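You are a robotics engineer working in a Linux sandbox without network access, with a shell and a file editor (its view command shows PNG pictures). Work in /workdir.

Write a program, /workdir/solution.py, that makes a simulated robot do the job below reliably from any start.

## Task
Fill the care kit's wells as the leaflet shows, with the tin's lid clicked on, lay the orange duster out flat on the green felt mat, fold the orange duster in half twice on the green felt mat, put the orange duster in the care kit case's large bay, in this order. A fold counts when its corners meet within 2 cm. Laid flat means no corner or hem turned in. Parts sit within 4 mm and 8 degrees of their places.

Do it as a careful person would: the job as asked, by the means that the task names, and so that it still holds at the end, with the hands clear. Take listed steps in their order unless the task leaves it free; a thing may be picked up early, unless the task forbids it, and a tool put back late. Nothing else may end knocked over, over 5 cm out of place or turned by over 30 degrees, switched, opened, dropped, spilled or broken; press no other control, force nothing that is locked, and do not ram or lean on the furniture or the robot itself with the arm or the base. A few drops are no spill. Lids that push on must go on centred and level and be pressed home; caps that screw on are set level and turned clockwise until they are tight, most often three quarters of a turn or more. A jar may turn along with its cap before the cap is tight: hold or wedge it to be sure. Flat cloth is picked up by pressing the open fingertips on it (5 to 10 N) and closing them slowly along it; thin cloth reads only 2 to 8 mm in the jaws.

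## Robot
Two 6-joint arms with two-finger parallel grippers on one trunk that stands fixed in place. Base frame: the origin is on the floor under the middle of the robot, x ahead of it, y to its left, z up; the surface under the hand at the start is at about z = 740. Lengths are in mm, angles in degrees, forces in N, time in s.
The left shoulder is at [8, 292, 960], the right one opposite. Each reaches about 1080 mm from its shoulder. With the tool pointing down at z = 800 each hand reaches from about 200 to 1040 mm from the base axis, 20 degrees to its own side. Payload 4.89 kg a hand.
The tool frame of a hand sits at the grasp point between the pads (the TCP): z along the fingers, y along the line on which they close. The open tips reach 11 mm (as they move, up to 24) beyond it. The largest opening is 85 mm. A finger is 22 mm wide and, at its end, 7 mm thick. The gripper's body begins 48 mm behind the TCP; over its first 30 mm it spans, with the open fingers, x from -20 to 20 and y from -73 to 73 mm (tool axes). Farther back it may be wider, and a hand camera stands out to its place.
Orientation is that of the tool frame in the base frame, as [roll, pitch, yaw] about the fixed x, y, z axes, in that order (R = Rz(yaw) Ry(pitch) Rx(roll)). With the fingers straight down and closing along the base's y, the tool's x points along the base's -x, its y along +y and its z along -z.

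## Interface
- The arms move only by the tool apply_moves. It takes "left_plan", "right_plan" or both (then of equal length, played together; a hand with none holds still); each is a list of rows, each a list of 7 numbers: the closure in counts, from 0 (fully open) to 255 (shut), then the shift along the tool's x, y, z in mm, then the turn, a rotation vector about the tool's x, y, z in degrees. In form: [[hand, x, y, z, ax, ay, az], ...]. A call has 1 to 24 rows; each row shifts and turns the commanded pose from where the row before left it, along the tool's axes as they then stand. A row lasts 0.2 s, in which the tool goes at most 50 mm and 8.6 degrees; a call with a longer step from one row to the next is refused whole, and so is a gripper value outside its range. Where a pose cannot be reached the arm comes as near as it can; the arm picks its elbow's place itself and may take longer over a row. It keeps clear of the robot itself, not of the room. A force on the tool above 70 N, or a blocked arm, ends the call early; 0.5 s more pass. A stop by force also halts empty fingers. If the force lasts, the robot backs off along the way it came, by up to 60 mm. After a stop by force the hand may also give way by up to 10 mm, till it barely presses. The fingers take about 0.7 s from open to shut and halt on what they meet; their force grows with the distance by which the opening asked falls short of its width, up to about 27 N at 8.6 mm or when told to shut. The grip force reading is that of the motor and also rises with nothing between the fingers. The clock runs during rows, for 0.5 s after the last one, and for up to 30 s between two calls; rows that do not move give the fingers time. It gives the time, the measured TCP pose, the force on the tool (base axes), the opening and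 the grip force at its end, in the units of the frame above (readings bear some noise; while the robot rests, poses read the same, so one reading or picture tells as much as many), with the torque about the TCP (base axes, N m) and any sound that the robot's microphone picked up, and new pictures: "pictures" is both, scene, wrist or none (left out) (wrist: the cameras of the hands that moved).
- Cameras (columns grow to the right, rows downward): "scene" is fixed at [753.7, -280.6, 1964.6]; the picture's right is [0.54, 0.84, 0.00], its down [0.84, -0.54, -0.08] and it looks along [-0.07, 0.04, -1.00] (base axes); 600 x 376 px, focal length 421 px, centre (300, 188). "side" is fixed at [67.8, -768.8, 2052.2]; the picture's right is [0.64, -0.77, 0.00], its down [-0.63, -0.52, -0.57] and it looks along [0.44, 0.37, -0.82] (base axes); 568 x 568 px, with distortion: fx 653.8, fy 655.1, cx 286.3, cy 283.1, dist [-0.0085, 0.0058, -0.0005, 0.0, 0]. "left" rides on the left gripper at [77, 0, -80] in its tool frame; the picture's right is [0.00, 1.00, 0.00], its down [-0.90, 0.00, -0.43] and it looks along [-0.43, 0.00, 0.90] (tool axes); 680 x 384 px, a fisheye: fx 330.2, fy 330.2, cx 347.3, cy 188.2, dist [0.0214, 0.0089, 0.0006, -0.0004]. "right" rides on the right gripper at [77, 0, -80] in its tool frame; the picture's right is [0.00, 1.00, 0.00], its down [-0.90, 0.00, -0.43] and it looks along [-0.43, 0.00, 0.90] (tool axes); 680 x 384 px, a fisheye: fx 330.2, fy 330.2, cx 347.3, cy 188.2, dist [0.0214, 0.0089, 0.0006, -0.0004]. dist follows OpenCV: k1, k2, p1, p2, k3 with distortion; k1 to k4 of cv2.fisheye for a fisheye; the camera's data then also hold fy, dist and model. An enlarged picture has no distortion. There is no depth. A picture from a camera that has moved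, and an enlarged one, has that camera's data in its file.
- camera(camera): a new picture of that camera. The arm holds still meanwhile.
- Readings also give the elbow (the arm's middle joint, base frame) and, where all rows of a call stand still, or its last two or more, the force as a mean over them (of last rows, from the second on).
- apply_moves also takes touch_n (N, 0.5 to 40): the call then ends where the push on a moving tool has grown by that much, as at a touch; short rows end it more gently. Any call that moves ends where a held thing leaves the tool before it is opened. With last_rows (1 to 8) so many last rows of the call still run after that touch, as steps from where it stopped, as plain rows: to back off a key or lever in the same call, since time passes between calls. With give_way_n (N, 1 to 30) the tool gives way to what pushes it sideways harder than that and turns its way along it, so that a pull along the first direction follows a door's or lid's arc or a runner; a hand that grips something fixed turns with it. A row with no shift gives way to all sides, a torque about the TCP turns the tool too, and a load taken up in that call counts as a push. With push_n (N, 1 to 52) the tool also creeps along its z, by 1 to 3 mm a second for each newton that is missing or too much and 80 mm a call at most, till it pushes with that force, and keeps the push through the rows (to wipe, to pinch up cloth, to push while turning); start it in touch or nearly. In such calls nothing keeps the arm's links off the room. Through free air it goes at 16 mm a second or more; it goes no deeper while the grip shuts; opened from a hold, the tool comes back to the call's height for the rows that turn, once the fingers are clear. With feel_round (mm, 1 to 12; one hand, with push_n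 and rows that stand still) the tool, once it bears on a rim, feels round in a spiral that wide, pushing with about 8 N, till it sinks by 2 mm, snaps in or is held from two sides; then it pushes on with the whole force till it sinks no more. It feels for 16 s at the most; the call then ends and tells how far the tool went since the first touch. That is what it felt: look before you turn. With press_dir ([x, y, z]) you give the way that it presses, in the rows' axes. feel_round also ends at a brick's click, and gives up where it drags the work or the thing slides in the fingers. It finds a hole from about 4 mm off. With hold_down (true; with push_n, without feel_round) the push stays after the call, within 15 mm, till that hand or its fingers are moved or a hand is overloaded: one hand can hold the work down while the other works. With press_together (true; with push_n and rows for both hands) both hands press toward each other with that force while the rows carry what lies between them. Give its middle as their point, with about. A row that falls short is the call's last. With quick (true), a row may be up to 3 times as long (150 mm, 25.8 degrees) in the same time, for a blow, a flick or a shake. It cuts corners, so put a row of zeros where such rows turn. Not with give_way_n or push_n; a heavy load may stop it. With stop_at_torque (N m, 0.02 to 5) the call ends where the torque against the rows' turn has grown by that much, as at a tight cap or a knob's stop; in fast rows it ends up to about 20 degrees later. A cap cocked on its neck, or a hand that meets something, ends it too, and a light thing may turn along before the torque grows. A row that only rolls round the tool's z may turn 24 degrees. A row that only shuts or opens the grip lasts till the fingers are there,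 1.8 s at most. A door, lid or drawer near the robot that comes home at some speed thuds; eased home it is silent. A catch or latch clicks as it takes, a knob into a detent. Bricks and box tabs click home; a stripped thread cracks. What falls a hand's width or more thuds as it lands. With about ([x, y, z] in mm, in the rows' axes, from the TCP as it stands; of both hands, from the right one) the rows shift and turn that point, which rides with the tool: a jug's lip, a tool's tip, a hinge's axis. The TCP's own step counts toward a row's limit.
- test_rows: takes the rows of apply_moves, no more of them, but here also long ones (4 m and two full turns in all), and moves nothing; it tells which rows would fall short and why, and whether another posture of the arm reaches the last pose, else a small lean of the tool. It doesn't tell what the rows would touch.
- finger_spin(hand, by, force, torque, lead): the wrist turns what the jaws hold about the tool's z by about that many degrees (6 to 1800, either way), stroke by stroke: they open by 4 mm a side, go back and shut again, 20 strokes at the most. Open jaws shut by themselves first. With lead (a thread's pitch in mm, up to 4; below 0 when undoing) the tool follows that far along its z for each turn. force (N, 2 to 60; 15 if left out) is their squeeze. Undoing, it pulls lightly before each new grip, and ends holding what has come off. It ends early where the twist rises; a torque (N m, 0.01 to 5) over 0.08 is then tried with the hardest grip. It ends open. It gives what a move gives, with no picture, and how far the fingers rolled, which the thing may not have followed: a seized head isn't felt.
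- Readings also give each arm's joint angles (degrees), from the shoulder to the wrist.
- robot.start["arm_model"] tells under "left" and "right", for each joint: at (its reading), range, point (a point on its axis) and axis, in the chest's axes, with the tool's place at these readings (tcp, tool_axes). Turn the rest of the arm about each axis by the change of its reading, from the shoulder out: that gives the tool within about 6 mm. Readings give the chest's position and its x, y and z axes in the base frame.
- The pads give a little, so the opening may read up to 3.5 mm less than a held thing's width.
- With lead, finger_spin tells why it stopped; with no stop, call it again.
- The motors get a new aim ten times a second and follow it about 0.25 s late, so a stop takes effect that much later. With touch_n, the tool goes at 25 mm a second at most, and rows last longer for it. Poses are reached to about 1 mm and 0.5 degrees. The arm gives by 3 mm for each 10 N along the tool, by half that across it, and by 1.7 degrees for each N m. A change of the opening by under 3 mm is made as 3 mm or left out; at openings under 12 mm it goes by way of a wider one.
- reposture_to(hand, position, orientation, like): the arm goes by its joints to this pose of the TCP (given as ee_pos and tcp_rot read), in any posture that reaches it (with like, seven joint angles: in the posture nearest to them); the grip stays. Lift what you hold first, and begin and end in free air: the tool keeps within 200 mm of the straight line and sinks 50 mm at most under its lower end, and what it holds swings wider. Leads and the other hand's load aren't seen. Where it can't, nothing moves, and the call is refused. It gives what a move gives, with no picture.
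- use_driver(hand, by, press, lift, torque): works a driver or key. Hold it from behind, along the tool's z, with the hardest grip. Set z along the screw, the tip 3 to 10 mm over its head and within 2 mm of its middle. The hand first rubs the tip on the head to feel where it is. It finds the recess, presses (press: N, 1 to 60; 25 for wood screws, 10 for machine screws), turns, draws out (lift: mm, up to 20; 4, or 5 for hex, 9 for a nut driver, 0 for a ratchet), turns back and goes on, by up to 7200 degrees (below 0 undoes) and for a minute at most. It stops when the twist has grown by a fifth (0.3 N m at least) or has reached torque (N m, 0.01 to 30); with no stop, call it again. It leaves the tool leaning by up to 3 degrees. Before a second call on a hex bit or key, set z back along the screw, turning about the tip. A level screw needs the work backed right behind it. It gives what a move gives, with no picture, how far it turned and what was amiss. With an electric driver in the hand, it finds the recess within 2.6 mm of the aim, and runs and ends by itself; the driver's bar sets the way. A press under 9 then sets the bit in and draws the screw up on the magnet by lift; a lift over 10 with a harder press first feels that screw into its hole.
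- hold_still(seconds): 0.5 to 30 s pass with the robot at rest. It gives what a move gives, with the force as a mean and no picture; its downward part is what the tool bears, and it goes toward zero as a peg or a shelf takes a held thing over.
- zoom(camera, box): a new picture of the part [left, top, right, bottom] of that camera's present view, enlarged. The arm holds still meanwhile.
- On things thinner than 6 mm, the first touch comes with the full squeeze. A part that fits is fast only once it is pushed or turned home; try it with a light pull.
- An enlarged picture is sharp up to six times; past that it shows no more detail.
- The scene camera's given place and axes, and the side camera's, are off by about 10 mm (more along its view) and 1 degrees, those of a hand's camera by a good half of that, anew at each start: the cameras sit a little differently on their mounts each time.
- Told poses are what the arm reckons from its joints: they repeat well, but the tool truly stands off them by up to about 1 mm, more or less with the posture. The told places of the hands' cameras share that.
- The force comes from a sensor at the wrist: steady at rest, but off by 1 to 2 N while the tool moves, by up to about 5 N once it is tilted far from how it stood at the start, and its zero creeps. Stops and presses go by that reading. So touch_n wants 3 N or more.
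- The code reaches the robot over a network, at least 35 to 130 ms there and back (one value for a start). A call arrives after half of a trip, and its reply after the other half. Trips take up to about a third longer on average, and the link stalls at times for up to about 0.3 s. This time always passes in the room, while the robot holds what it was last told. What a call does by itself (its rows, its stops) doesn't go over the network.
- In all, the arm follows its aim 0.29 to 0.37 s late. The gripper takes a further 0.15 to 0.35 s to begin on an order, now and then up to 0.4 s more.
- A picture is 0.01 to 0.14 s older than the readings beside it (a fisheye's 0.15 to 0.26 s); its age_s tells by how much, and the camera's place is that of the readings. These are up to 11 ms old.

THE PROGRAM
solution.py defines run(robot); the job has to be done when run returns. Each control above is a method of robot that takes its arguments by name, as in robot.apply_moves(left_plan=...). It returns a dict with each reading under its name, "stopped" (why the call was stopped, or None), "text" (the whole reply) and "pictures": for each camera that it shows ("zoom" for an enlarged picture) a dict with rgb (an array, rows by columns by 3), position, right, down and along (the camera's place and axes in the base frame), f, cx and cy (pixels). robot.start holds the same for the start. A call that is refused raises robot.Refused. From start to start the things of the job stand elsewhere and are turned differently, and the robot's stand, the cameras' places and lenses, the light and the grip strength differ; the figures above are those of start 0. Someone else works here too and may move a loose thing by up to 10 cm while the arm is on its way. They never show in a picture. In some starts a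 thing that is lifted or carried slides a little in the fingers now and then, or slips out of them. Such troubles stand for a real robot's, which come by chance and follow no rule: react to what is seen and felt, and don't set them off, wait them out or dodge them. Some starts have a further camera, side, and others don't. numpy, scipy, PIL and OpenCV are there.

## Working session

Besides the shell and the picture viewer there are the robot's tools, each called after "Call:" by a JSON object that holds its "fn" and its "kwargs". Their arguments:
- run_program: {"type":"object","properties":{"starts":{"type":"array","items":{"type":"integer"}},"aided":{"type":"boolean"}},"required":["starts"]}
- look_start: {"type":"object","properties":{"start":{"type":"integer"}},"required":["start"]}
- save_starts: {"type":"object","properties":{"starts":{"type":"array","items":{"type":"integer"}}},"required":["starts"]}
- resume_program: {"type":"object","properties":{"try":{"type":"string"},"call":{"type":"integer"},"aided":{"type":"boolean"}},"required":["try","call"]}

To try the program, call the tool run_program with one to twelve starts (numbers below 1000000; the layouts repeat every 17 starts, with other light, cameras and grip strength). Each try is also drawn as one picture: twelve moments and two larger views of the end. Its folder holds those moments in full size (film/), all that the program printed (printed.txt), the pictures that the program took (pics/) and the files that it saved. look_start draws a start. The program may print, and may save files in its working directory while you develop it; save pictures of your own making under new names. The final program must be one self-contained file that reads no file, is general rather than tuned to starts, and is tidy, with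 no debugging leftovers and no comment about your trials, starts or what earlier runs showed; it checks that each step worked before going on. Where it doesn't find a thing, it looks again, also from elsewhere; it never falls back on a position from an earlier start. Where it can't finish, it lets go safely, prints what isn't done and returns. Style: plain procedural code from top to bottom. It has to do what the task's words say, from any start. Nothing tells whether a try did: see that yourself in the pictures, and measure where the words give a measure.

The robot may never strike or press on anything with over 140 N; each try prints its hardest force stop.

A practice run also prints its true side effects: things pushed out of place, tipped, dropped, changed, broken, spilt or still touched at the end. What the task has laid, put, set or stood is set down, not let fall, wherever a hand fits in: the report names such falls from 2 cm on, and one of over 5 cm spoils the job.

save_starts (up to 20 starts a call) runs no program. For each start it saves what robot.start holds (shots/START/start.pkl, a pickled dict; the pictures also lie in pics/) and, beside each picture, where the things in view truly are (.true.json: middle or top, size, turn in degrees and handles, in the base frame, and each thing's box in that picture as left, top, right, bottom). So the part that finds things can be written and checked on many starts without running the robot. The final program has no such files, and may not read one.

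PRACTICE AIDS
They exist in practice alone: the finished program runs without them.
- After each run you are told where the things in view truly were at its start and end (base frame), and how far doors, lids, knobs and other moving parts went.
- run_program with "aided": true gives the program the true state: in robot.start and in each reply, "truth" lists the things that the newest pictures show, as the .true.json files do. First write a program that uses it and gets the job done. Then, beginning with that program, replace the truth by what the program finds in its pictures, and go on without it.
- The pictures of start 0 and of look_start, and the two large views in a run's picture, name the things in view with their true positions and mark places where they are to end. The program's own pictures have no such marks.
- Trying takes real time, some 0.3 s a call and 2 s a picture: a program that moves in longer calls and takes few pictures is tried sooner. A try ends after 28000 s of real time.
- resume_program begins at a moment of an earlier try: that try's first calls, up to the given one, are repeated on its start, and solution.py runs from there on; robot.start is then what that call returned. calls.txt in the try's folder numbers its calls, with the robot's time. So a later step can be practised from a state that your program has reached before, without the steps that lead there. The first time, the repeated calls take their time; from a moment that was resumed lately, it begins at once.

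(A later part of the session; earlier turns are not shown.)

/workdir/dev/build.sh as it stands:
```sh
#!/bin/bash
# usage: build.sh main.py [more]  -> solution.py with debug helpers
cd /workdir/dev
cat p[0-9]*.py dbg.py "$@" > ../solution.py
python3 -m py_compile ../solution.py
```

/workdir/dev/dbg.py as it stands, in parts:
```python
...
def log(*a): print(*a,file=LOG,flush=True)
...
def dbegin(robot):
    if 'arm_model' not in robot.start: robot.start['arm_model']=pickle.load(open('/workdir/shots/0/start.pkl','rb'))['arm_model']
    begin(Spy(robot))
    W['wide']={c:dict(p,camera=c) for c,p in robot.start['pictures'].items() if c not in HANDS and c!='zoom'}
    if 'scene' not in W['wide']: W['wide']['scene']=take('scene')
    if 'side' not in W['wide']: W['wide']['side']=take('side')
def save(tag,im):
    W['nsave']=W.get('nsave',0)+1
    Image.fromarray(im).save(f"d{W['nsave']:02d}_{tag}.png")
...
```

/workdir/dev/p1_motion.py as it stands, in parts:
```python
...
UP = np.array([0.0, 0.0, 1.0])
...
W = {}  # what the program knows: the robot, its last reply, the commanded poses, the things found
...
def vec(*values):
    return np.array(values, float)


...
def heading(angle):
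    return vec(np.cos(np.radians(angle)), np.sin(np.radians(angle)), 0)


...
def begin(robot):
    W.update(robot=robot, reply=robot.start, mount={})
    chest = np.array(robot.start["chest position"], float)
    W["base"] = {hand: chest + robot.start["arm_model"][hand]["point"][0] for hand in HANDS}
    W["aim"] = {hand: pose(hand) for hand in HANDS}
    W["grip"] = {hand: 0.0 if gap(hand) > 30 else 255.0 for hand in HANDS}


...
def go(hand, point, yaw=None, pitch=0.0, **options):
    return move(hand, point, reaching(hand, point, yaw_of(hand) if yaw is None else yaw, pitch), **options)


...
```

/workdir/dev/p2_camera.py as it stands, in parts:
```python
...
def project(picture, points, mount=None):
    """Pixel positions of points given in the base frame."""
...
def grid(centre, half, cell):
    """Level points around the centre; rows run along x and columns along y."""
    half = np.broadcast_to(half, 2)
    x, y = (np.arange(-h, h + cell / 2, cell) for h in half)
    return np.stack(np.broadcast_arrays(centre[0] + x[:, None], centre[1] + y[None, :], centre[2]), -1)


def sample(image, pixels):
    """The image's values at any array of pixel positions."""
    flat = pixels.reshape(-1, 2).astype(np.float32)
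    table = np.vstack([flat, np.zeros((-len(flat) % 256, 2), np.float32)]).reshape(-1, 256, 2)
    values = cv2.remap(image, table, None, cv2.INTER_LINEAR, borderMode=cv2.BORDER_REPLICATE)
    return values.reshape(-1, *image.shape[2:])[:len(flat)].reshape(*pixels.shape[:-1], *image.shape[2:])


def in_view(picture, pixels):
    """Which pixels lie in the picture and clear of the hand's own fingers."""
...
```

View /workdir/pics/a.png

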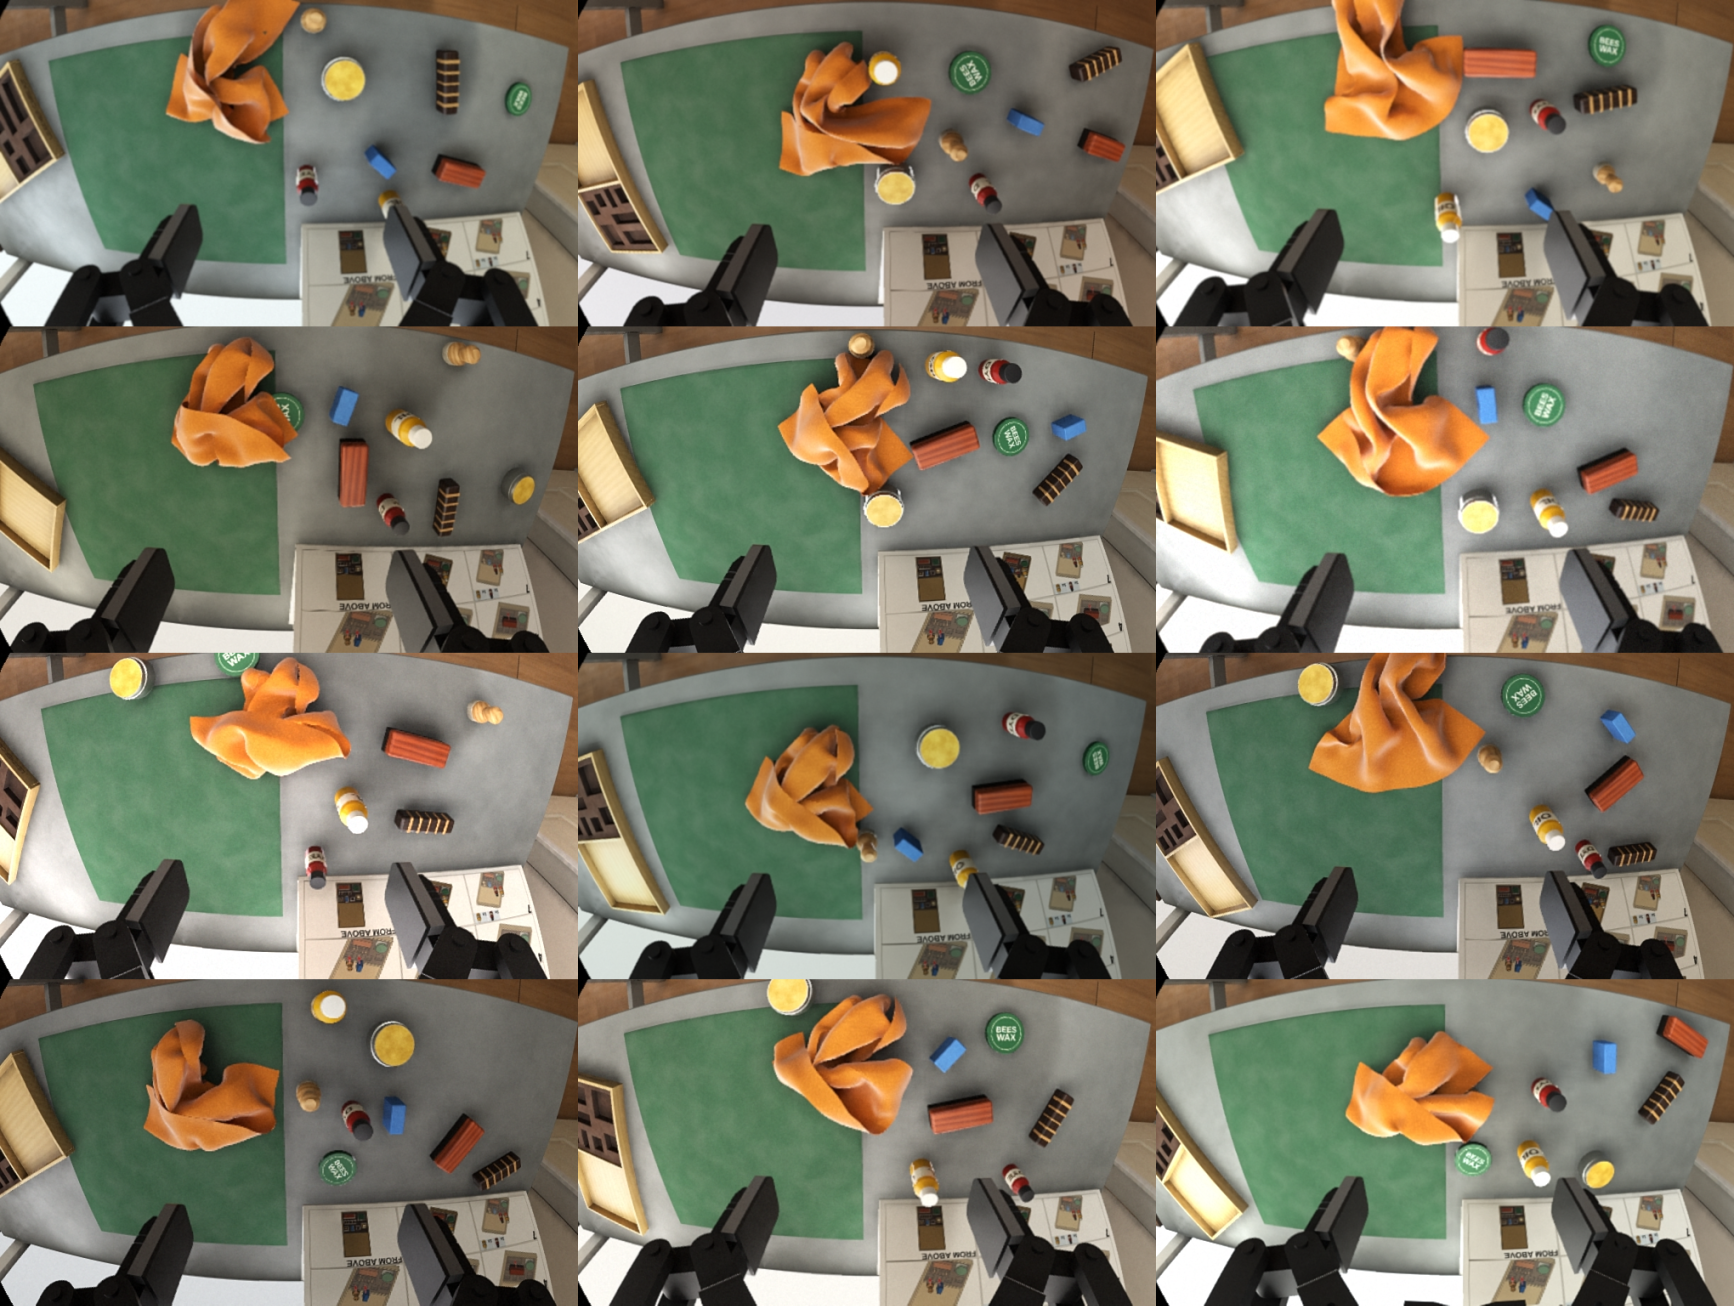

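View /workdir/pics/b.png

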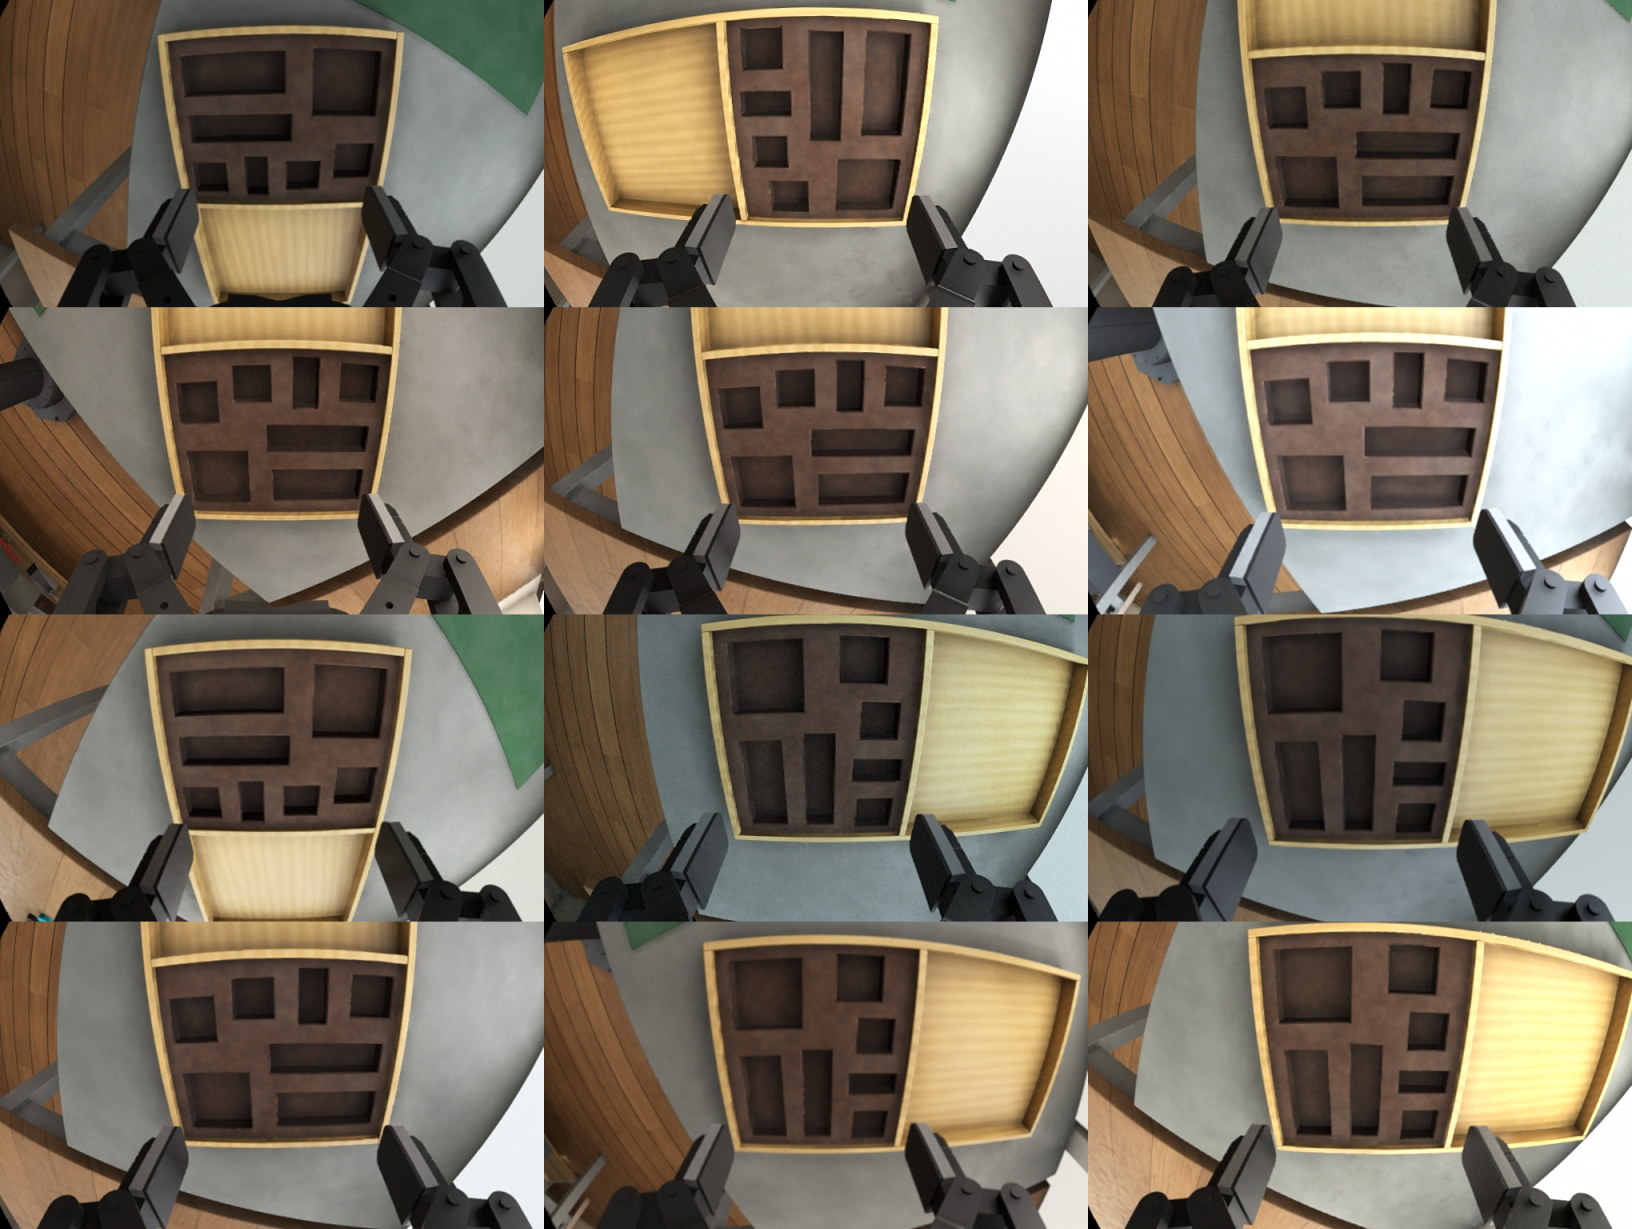

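```bash
cd /workdir; cat > dev/p3_mat.py <<'E'


# ---------------------------------------------------------------- the mat, and the cameras' mounts

TABLE, MAT_TOP, MAT_HALF = 740.0, 742.0, 180.0


def colours(picture):
    """The picture with its colour cast and exposure evened out, so that the table is mid grey."""
    gain = W["gain"].get(picture["camera"], np.ones(3) / 255)
    return cv2.GaussianBlur(picture["rgb"].astype(np.float32), (3, 3), 0.6) * gain.astype(np.float32)


def greenness(rgb):
    return (rgb[..., 1] - np.maximum(rgb[..., 0], rgb[..., 2])) / (rgb[..., 1] + 0.05)


def rectangle(centre, yaw, half, spacing, margin=4.0):
    """Points along a level rectangle's sides, and the outward direction at each."""
    points, outward = [], []
    for side in range(4):
        out, across = heading(yaw + 90 * side), heading(yaw + 90 * side + 90)
        depth, length = half[side % 2], half[1 - side % 2] - margin
        for place in np.linspace(-length, length, int(2 * length / spacing) + 2):
            points.append(centre + depth * out + place * across)
            outward.append(out)
    return np.array(points), np.array(outward)


def find_edges(picture, feature, points, outward, reach, least):
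    """Where the feature falls most steeply across an outline: which points, their pixels and normals."""
    middle = project(picture, points)
    tangent = project(picture, points + np.cross(UP, outward)) - middle
    normal = tangent[:, ::-1] * (1, -1) / np.maximum(np.linalg.norm(tangent, axis=1, keepdims=True), 1e-9)
    normal *= np.sign(np.sum(normal * (project(picture, points + outward) - middle), 1, keepdims=True))
    steps = np.arange(-reach - 2, reach + 2.1, 0.5)
    pixels = middle[:, None] + steps[:, None] * normal[:, None]
    profile = sample(feature, pixels)
    fall = profile[:, :-6] - profile[:, 6:]
    rows, best = np.arange(len(points)), fall[:, 1:-1].argmax(1) + 1
    before, peak, after = (fall[rows, best + k] for k in (-1, 0, 1))
    place = steps[best + 3] + 0.25 * (after - before) / np.maximum(2 * peak - before - after, 1e-6)
    good = (peak > least) & (peak >= np.maximum(before, after)) & in_view(picture, pixels[rows, best + 3])
    return good, (middle + place[:, None] * normal)[good], normal[good]


def edge_misses(picture, points, edges, mount=None):
    good, pixels, normal = edges
    return np.sum((project(picture, points[good], mount) - pixels) * normal, 1)


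def find_mat(pictures):
    """The middle of the green square that these pictures show, or None."""
    cells = grid(vec(700, 0, MAT_TOP), (600, 800), 8.0)
    votes, views = np.zeros(cells.shape[:2]), np.zeros(cells.shape[:2])
    for picture in pictures:
        pixels = project(picture, cells)
        seen = in_view(picture, pixels)
        votes += seen * (sample(greenness(colours(picture)), pixels) > 0.14)
        views += seen
    green = np.minimum(1.0, 1.5 * votes / np.maximum(views, 1))
    side = int(2 * MAT_HALF / 8)
    inside = cv2.blur(green, (side, side))
    score = 2 * inside * side ** 2 - cv2.blur(green, (side + 8, side + 8)) * (side + 8) ** 2
    best = np.unravel_index(score.argmax(), score.shape)
    return cells[best] if inside[best] > 0.45 else None


def calibrate(hand, pictures):
    """Fits the hand camera's mount and the mat's place to the mat's edges. Tells whether they fit."""
    points, _ = rectangle(W["mat"], 0, (MAT_HALF + 22,) * 2, 8)
    table = np.vstack([sample(p["rgb"], project(p, points))[in_view(p, project(p, points))] for p in pictures])
    grey = table[np.ptp(table, axis=1) < 0.3 * table.max(1)]
    if len(grey) < 30:
        return False
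    W["gain"][hand] = 0.5 / np.median(grey, 0)
    features = [np.maximum(-0.02, greenness(colours(p))) * colours(p)[..., 1] for p in pictures]
    fit, start = np.zeros(9), W["mat"]

    def outline(x):
        return rectangle(start + (x[6], x[7], 0), x[8], (MAT_HALF, MAT_HALF), 6)

    for reach in (36, 14, 5, 3):
        W["mount"][hand] = fit[:6]
        edges = [find_edges(p, f, *outline(fit), reach, 0.04) for p, f in zip(pictures, features)]

        def misses(x):
            points = outline(x)[0]
            return np.concatenate([edge_misses(p, points, e, x[:6]) for p, e in zip(pictures, edges)]
                                  + [x[:3] / 8, x[3:6]])
        fit = least_squares(misses, fit, loss="cauchy", f_scale=reach / 8).x
    W["mount"][hand], W["mat"] = fit[:6], start + (fit[6], fit[7], 0)
    W["dbg"] = misses(fit), fit
    return np.sum(np.abs(misses(fit)) < 1) > 150
E
cat > dev/off.py <<'E'
import sys,pickle,glob,json,time
for f in sorted(glob.glob('/workdir/dev/p[0-9]*.py')): exec(open(f).read())
from PIL import Image
np.set_printoptions(suppress=True,linewidth=200,precision=2)
W['mount']={}; W['gain']={}
STARTS=[17,2,3,4,5,8,9,11,12,13,14,24]
def load(s): return pickle.load(open(f'/workdir/runs/009_start{s}/data.pkl','rb'))
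def loadcal(s):
    W.update(pickle.load(open(f'/workdir/dev/cal{s}.pkl','rb'))); return load(s)
def montage(ims,cols,out,scale=1):
    ims=[i if i.dtype==np.uint8 else np.clip(i*255,0,255).astype(np.uint8) for i in ims]
    h=max(i.shape[0] for i in ims); w=max(i.shape[1] for i in ims)
    rows=-(-len(ims)//cols); M=np.zeros((rows*h,cols*w,3),np.uint8)
    for k,i in enumerate(ims):
        if i.ndim==2: i=np.dstack([i]*3)
        M[k//cols*h:k//cols*h+i.shape[0],k%cols*w:k%cols*w+i.shape[1]]=i
    if scale!=1: M=cv2.resize(M,None,fx=scale,fy=scale,interpolation=cv2.INTER_AREA if scale<1 else cv2.INTER_CUBIC)
    Image.fromarray(M).save('/workdir/pics/'+out)
E
python3 - <<'E'
exec(open('/workdir/dev/off.py').read())
for s in STARTS:
    D,T,S=load(s); W['mount']={}; W['gain']={}
    pics=[dict(p,camera=c,gap=85) for c,p in S['pictures'].items()]
    m=find_mat(pics); tm=np.array(T['green felt mat']['top']); print(s,m-tm)
    W['mat']=m
    for h in ('right','left'):
        t=time.time()
        ok=calibrate(h,[d for d in D if d['tag']=='cal' and d['camera']==h]); r,f=W['dbg']
        print('   ',h,ok,W['mat']-tm,f[:6],round(f[8],2),len(r),(abs(r)<1).sum(),np.round(np.median(abs(r)),2),0.5/W['gain'][h],round(time.time()-t,1))
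    pickle.dump({k:W[k] for k in('mat','mount','gain')},open(f'/workdir/dev/cal{s}.pkl','wb'))
E
```

```text
17 [-4.  4.  0.]
    right True [ 0.77 -3.06  0.  ] [ 7.29  4.85 -5.28 -0.06 -1.74  1.59] -1.1 553 453 0.25 [105. 109. 106.] 0.4
    left True [1.04 4.35 0.  ] [-3.82  4.79 -0.98  0.7   0.94 -1.03] 0.94 476 355 0.36 [114. 119. 118.] 0.5
2 [ 4. -6.  0.]
    right True [-0.85 -2.35  0.  ] [ 2.93  2.98  2.9   0.5  -0.29  0.05] -0.45 547 484 0.2 [132.  130.5 122. ] 0.4
    left True [-1.15  2.87  0.  ] [-3.39 -1.08 12.9   1.01  0.59 -0.7 ] 0.94 454 350 0.28 [143. 141. 133.] 0.4
3 [ 4. -2.  0.]
    right True [ 0.25 -3.12  0.  ] [ 4.93 -3.33 -1.8   0.39 -0.69  0.58] -0.8 397 340 0.32 [125.  130.  122.5] 0.5
    left True [0.72 3.76 0.  ] [ 1.05  2.74 13.89  0.34  0.3  -1.26] 1.3 349 305 0.25 [131. 131. 125.] 0.4
4 [ -2. -28.   0.]
    right True [-0.26 -2.5   0.  ] [  4.93   4.43 -12.77  -0.21  -0.57   0.59] -0.66 523 435 0.28 [93. 90. 81.] 0.4
    left True [0.   4.81 0.  ] [ 1.34  4.62 18.45  0.98  1.47 -0.64] 0.5 422 315 0.33 [124. 120. 107.] 0.5
5 [-6. -8.  0.]
    right True [-1.39 -3.66  0.  ] [ 3.6   1.11 -3.04 -0.14 -0.61  0.83] -0.76 434 387 0.26 [152. 150. 142.] 0.4
    left True [0.38 3.95 0.  ] [-1.66 -2.08  6.39  0.39  1.06 -1.2 ] 1.1 423 339 0.17 [133. 134. 129.] 0.3
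8 [10.  6.  0.]
    right True [-0.78 -3.27  0.  ] [-2.91  0.37 14.69 -0.12 -0.82  1.13] -0.56 386 330 0.25 [146. 157. 158.] 0.5
    left True [-0.65  2.06  0.  ] [-3.04 -1.94 18.77  0.03  0.24  0.44] 0.55 337 302 0.31 [159. 161. 158.] 0.4
9 [ -6. -12.   0.]
    right True [-0.13 -3.37  0.  ] [ 0.59 -1.63 10.48  0.2  -0.17  0.95] -0.81 513 430 0.26 [135. 138. 131.] 0.4
    left True [-8.24 -0.    0.  ] [12.04  0.85 12.76 -0.13 -1.6   1.23] -2.32 416 376 0.23 [172. 168. 163.] 0.4
11 [ 6. -4.  0.]
    right True [-0.89 -2.29  0.  ] [ 4.63  1.69 11.17 -0.16 -0.7  -0.12] -0.23 532 472 0.27 [109.  122.  122.5] 0.4
    left True [-0.59  5.05  0.  ] [-3.55 -1.85  4.42  0.37  1.63 -1.04] 1.21 470 372 0.35 [118. 125. 121.] 0.8
12 [ 2. -2.  0.]
    right True [-0.86 -3.42  0.  ] [ 5.75  1.6  22.22 -0.16 -0.18  0.29] -0.44 513 427 0.23 [112. 122. 124.] 0.4
    left True [-0.27  4.49  0.  ] [-0.55 -0.    1.25  0.34 -0.05 -1.47] 0.48 421 357 0.32 [123. 125. 124.] 0.3
13 [-10.  -2.   0.]
    right True [-1.34 -1.98  0.  ] [-0.    2.21 15.56  0.65 -0.42  0.44] -0.2 480 381 0.32 [121. 122. 117.] 0.4
    left True [-1.21  4.19  0.  ] [-3.06 -2.8  16.66 -0.29  0.87 -0.95] 1.19 527 427 0.33 [106.5 105.  102. ] 0.5
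14 [12. -4.  0.]
    right True [ 0.01 -2.72  0.  ] [ 5.31  0.33  2.34  0.33 -0.26  0.9 ] -0.76 483 404 0.29 [115.  113.  105.5] 0.4
    left True [0.26 5.13 0.  ] [-2.56  9.23  3.71  0.31  0.72 -1.05] 0.57 445 331 0.31 [141. 139. 131.] 0.4
24 [8. 0. 0.]
    right True [-0.84 -3.35  0.  ] [ 1.47  0.65 14.15  0.12 -0.57 -0.07] -0.41 535 488 0.18 [147.  147.  136.5] 0.3
    left True [-3.77 -0.81  0.  ] [-0.03  6.56  2.11  0.14 -1.25  0.77] -1.37 494 357 0.27 [144. 147. 138.] 0.4
```

```bash
cd /workdir; python3 - <<'E'
exec(open('/workdir/dev/off.py').read())
D,T,S=loadcal(17); tm=np.array(T['green felt mat']['top'])
ims=[]
for p in [d for d in D if d['tag']=='cal']:
    c=colours(p); f=np.maximum(-0.02, greenness(c))*c[...,1]
    pts,out=rectangle(tm,0,(180,180),6)
    e=find_edges(p,f,pts,out,16,0.04)
    im=p['rgb'].copy(); im[p['fingers']>0]//=2
    for q in project(p,pts,np.zeros(6)): cv2.circle(im,tuple(np.round(q).astype(int)),1,(255,255,255),-1)
    for q in e[1]: cv2.circle(im,tuple(np.round(q).astype(int)),1,(255,0,255),-1)
    ims.append(im); print(p['age_s'],p['pose'][0])
montage(ims,2,'a.png',1.1)
E
```

```text
0.201 [ 679.8 -200.1 1079.4]
0.189 [ 659.7 -289.9  959.8]
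0.188 [ 609.7 -299.6  900.2]
0.176 [ 660.1 -290.3  959.7]
0.202 [ 680.3 -160.1 1079.9]
0.2 [660.3 -70.1 959.7]
0.222 [610.6 -60.5 900.3]
0.22 [660.  -70.3 959.8]
```

View /workdir/pics/a.png

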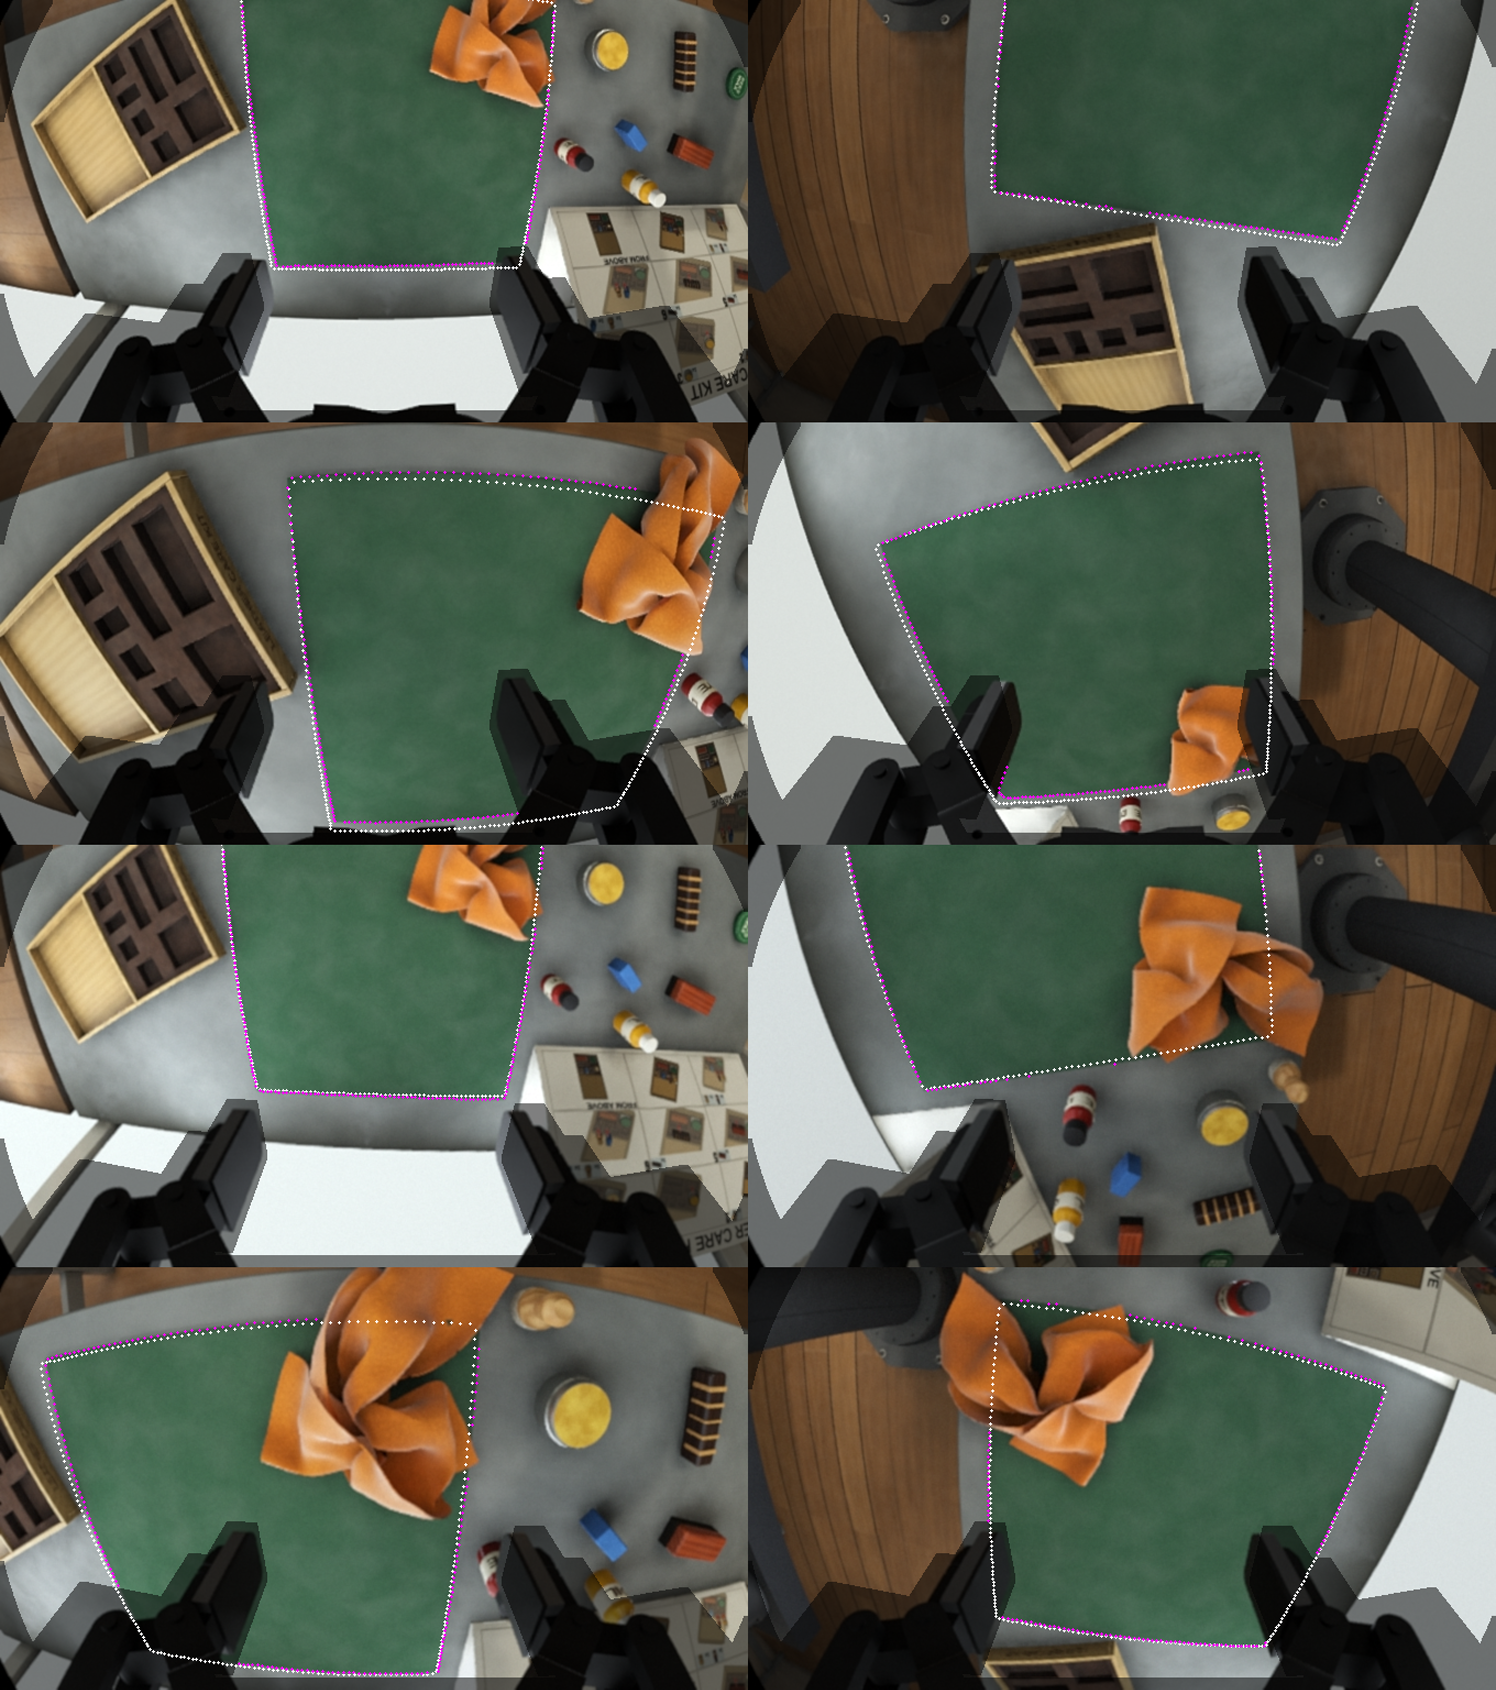

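```bash
cd /workdir; sed -i 's/W.update(robot=robot, reply=robot.start, mount={})/W.update(robot=robot, reply=robot.start, mount={}, gain={})/' dev/p1_motion.py; cat > dev/x7.py <<'E'
def run(robot):
    dbegin(robot); D=[]; h='right'
    def shots(tag,n):
        for k in range(n):
            r=W['robot'].camera(camera=h); q=dict(r['pictures'][h],tag=f'{tag}.{k}',camera=h,gap=85); D.append(q)
            log(q['tag'],r['clock'],q['age_s'],r[h+'_ee_pos'],r[h+'_tcp_rot'])
    shots('start',1)
    for i,(rest,yaw) in enumerate(((0,-80),(2,80),(4,-80),(6,80))):
        go(h,vec(660,-290,960),yaw,rest=rest); log('moved',W['reply']['clock'],W['reply'][h+'_tcp_rot'])
        shots(f'rest{rest}',3)
    go(h,vec(660,-290,960),-80); r=W['robot'].hold_still(seconds=0.5); shots('hold',2)
    go(h,vec(660,-290,960),80,rest=2,pictures='wrist'); D.append(dict(W['reply']['pictures'][h],tag='own',camera=h,gap=85)); shots('own',2)
    pickle.dump(D,open('data.pkl','wb'))
E
dev/build.sh x7.py
```

```text
(no output)
```

Call:
{"fn": "run_program", "kwargs": {"starts": [17]}}

```text
start 17: the program crashed; ended at 0 s after 1 calls; force stops 0; side effects: none; picture: runs/010_start17/film.png
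truly, at the start (base frame, mm): care kit case middle [669.0, -566.0, 753.0], turned -158.0 degrees; beeswax tin middle [591.0, 77.0, 755.0], turned -142.0 degrees; buffing brush middle [717.0, 266.0, 755.0], turned 78.0 degrees; leather oil bottle middle [770.0, 163.0, 778.0], turned 174.0 degrees; leather dye bottle middle [726.0, 36.0, 774.0], turned 170.0 degrees; wool dauber middle [523.0, 41.0, 766.0], turned -99.0 degrees; edge slicker middle [587.0, 217.0, 754.0], turned 8.0 degrees; suede eraser middle [699.0, 135.0, 757.0], turned -40.0 degrees; beeswax tin lid middle [600.0, 360.0, 744.0], turned -20.0 degrees; orange duster middle [583.0, -67.0, 758.0], its own corners [[502.0, 25.0, 749.0], [565.0, -71.0, 744.0], [556.0, -124.0, 743.0], [638.0, 13.0, 742.0]], 27% lying open; green felt mat top [720.0, -180.0, 742.0], turned -90.0 degrees; care kit case's large bay top [698.0, -638.0, 746.0], turned -158.0 degrees; kit leaflet middle [909.0, 240.0, 873.0], turned -90.0 degrees
truly, at the end (base frame, mm): care kit case middle [669.0, -566.0, 753.0], turned -158.0 degrees; beeswax tin middle [591.0, 77.0, 755.0], turned -142.0 degrees; buffing brush middle [717.0, 266.0, 755.0], turned 78.0 degrees; leather oil bottle middle [770.0, 163.0, 778.0], turned 174.0 degrees; leather dye bottle middle [726.0, 36.0, 774.0], turned 170.0 degrees; wool dauber middle [523.0, 41.0, 766.0], turned -99.0 degrees; edge slicker middle [587.0, 217.0, 754.0], turned 8.0 degrees; suede eraser middle [699.0, 135.0, 757.0], turned -40.0 degrees; beeswax tin lid middle [600.0, 360.0, 744.0], turned -20.0 degrees; orange duster middle [583.0, -67.0, 758.0], its own corners [[502.0, 25.0, 749.0], [565.0, -71.0, 744.0], [556.0, -124.0, 743.0], [638.0, 13.0, 742.0]], 27% lying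 open; green felt mat top [720.0, -180.0, 742.0], turned -90.0 degrees; care kit case's large bay top [698.0, -638.0, 746.0], turned -158.0 degrees; kit leaflet middle [909.0, 240.0, 873.0], turned -90.0 degrees
Traceback (most recent call last):
  File "solution.py", line 470, in run
    shots('start',1)
    ~~~~~^^^^^^^^^^^
  File "solution.py", line 469, in shots
    log(q['tag'],r['clock'],q['age_s'],r[h+'_ee_pos'],r[h+'_tcp_rot'])
                 ~^^^^^^^^^
KeyError: 'clock'
```

```bash
cd /workdir; sed -i "s/log(q\['tag'\],r\['clock'\],q\['age_s'\],r\[h+'_ee_pos'\],r\[h+'_tcp_rot'\])/log(q['tag'],q['age_s'],q['position'],q['right'],list(r))/" dev/x7.py; dev/build.sh x7.py
```

```text
(no output)
```

Call:
{"fn": "run_program", "kwargs": {"starts": [17], "aided": true}}

```text
start 17: the program ran to its end; ended at 33 s after 25 calls; force stops 0; side effects: none; picture: runs/011_start17/film.png
truly, at the start (base frame, mm): care kit case middle [669.0, -566.0, 753.0], turned -158.0 degrees; beeswax tin middle [591.0, 77.0, 755.0], turned -142.0 degrees; buffing brush middle [717.0, 266.0, 755.0], turned 78.0 degrees; leather oil bottle middle [770.0, 163.0, 778.0], turned 174.0 degrees; leather dye bottle middle [726.0, 36.0, 774.0], turned 170.0 degrees; wool dauber middle [523.0, 41.0, 766.0], turned -99.0 degrees; edge slicker middle [587.0, 217.0, 754.0], turned 8.0 degrees; suede eraser middle [699.0, 135.0, 757.0], turned -40.0 degrees; beeswax tin lid middle [600.0, 360.0, 744.0], turned -20.0 degrees; orange duster middle [583.0, -67.0, 758.0], its own corners [[502.0, 25.0, 749.0], [565.0, -71.0, 744.0], [556.0, -124.0, 743.0], [638.0, 13.0, 742.0]], 27% lying open; green felt mat top [720.0, -180.0, 742.0], turned -90.0 degrees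; care kit case's large bay top [698.0, -638.0, 746.0], turned -158.0 degrees; kit leaflet middle [909.0, 240.0, 873.0], turned -90.0 degrees
truly, at the end (base frame, mm): care kit case middle [669.0, -566.0, 753.0], turned -158.0 degrees; beeswax tin middle [591.0, 77.0, 755.0], turned -142.0 degrees; buffing brush middle [717.0, 266.0, 755.0], turned 78.0 degrees; leather oil bottle middle [770.0, 163.0, 778.0], turned 174.0 degrees; leather dye bottle middle [726.0, 36.0, 774.0], turned 170.0 degrees; wool dauber middle [523.0, 41.0, 766.0], turned -99.0 degrees; edge slicker middle [587.0, 217.0, 754.0], turned 8.0 degrees; suede eraser middle [699.0, 135.0, 757.0], turned -40.0 degrees; beeswax tin lid middle [600.0, 360.0, 744.0], turned -20.0 degrees; orange duster middle [583.0, -67.0, 758.0], its own corners [[502.0, 25.0, 749.0], [565.0, -71.0, 744.0], [556.0, -124.0, 743.0], [638.0, 13.0, 742.0]], 27% lying open; green felt mat top [720.0, -180.0, 742.0], turned -90.0 degrees; care kit case's large bay top [698.0, -638.0, 746.0], turned -158.0 degrees; kit leaflet middle [909.0, 240.0, 873.0], turned -90.0 degrees
```

```bash
cd /workdir; cut -c1-150 runs/011_start17/log.txt; cat runs/011_start17/calls.txt | cut -c1-100; python3 - <<'E'
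exec(open('/workdir/dev/off.py').read())
D=pickle.load(open('runs/011_start17/data.pkl','rb'))
ims=[]
for d in D:
    im=d['rgb'][200:384,130:290].copy(); cv2.line(im,(100,0),(100,183),(255,0,0)); cv2.putText(im,d['tag'],(2,14),0,0.5,(255,255,0)); ims.append(im)
montage(ims,9,'a.png',1.1)
E
```

```text
start.0 0.2 [ 518.9 -353.1 1155.8] [8.e-04 1.e+00 8.e-04] ['stopped', 'text', 'taken', 'truth', 'pictures']
moved 2.9 [180.0, -0.2, 100.0]
rest0.0 0.189 [ 646.3 -215.2 1040.2] [0.985  0.173  0.0031] ['stopped', 'text', 'taken', 'truth', 'pictures']
rest0.1 0.179 [ 646.2 -215.3 1039.9] [0.9849 0.1733 0.0033] ['stopped', 'text', 'taken', 'truth', 'pictures']
rest0.2 0.192 [ 646.2 -215.4 1039.8] [0.9849 0.1735 0.0033] ['stopped', 'text', 'taken', 'truth', 'pictures']
moved 8.3 [179.8, 0.1, -100.0]
rest2.0 0.187 [ 646.7 -366.8 1039.6] [-0.9846  0.1749  0.0022] ['stopped', 'text', 'taken', 'truth', 'pictures']
rest2.1 0.2 [ 646.7 -366.8 1039.6] [-0.9846  0.175   0.0022] ['stopped', 'text', 'taken', 'truth', 'pictures']
rest2.2 0.18 [ 646.7 -366.8 1039.6] [-0.9845  0.175   0.0022] ['stopped', 'text', 'taken', 'truth', 'pictures']
moved 14.2 [-179.7, 0.0, 99.9]
rest4.0 0.175 [ 646.8 -215.2 1039.9] [ 0.9854  0.1703 -0.0026] ['stopped', 'text', 'taken', 'truth', 'pictures']
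rest4.1 0.175 [ 646.8 -215.2 1039.9] [ 0.9854  0.1703 -0.0026] ['stopped', 'text', 'taken', 'truth', 'pictures']
rest4.2 0.198 [ 646.8 -215.2 1039.9] [ 0.9854  0.1703 -0.0026] ['stopped', 'text', 'taken', 'truth', 'pictures']
moved 21.2 [-179.9, 0.0, -100.2]
rest6.0 0.194 [ 646.1 -366.6 1040. ] [-0.9838  0.179  -0.0034] ['stopped', 'text', 'taken', 'truth', 'pictures']
rest6.1 0.184 [ 646.1 -366.6 1040. ] [-0.9838  0.179  -0.0034] ['stopped', 'text', 'taken', 'truth', 'pictures']
rest6.2 0.197 [ 646.1 -366.6 1040. ] [-0.9838  0.179  -0.0034] ['stopped', 'text', 'taken', 'truth', 'pictures']
hold.0 0.182 [ 646.6 -214.8 1039.7] [0.9845 0.1752 0.0014] ['stopped', 'text', 'taken', 'truth', 'pictures']
hold.1 0.172 [ 646.6 -214.8 1039.7] [0.9845 0.1752 0.0014] ['stopped', 'text', 'taken', 'truth', 'pictures']
own.0 0.177 [ 646.9 -366.6 1039.5] [-0.9844  0.1755  0.0016] ['stopped', 'text', 'taken', 'truth', 'pictures']
own.1 0.2 [ 646.9 -366.6 1039.5] [-0.9844  0.1755  0.0016] ['stopped', 'text', 'taken', 'truth', 'pictures']
1 0.1 s camera
2 2.9 s apply_moves
3 3.0 s camera
4 3.0 s camera
5 3.1 s camera
6 8.3 s apply_moves
7 8.4 s camera
8 8.5 s camera
9 8.6 s camera
10 14.2 s apply_moves
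11 14.2 s camera
12 14.3 s camera
13 14.4 s camera
14 20.0 s apply_moves
15 21.2 s apply_moves
16 21.3 s camera
17 21.4 s camera
18 21.4 s camera
19 26.2 s apply_moves
20 27.3 s hold_still
21 27.4 s camera
22 27.5 s camera
23 32.7 s apply_moves
24 32.8 s camera
25 32.9 s camera
```

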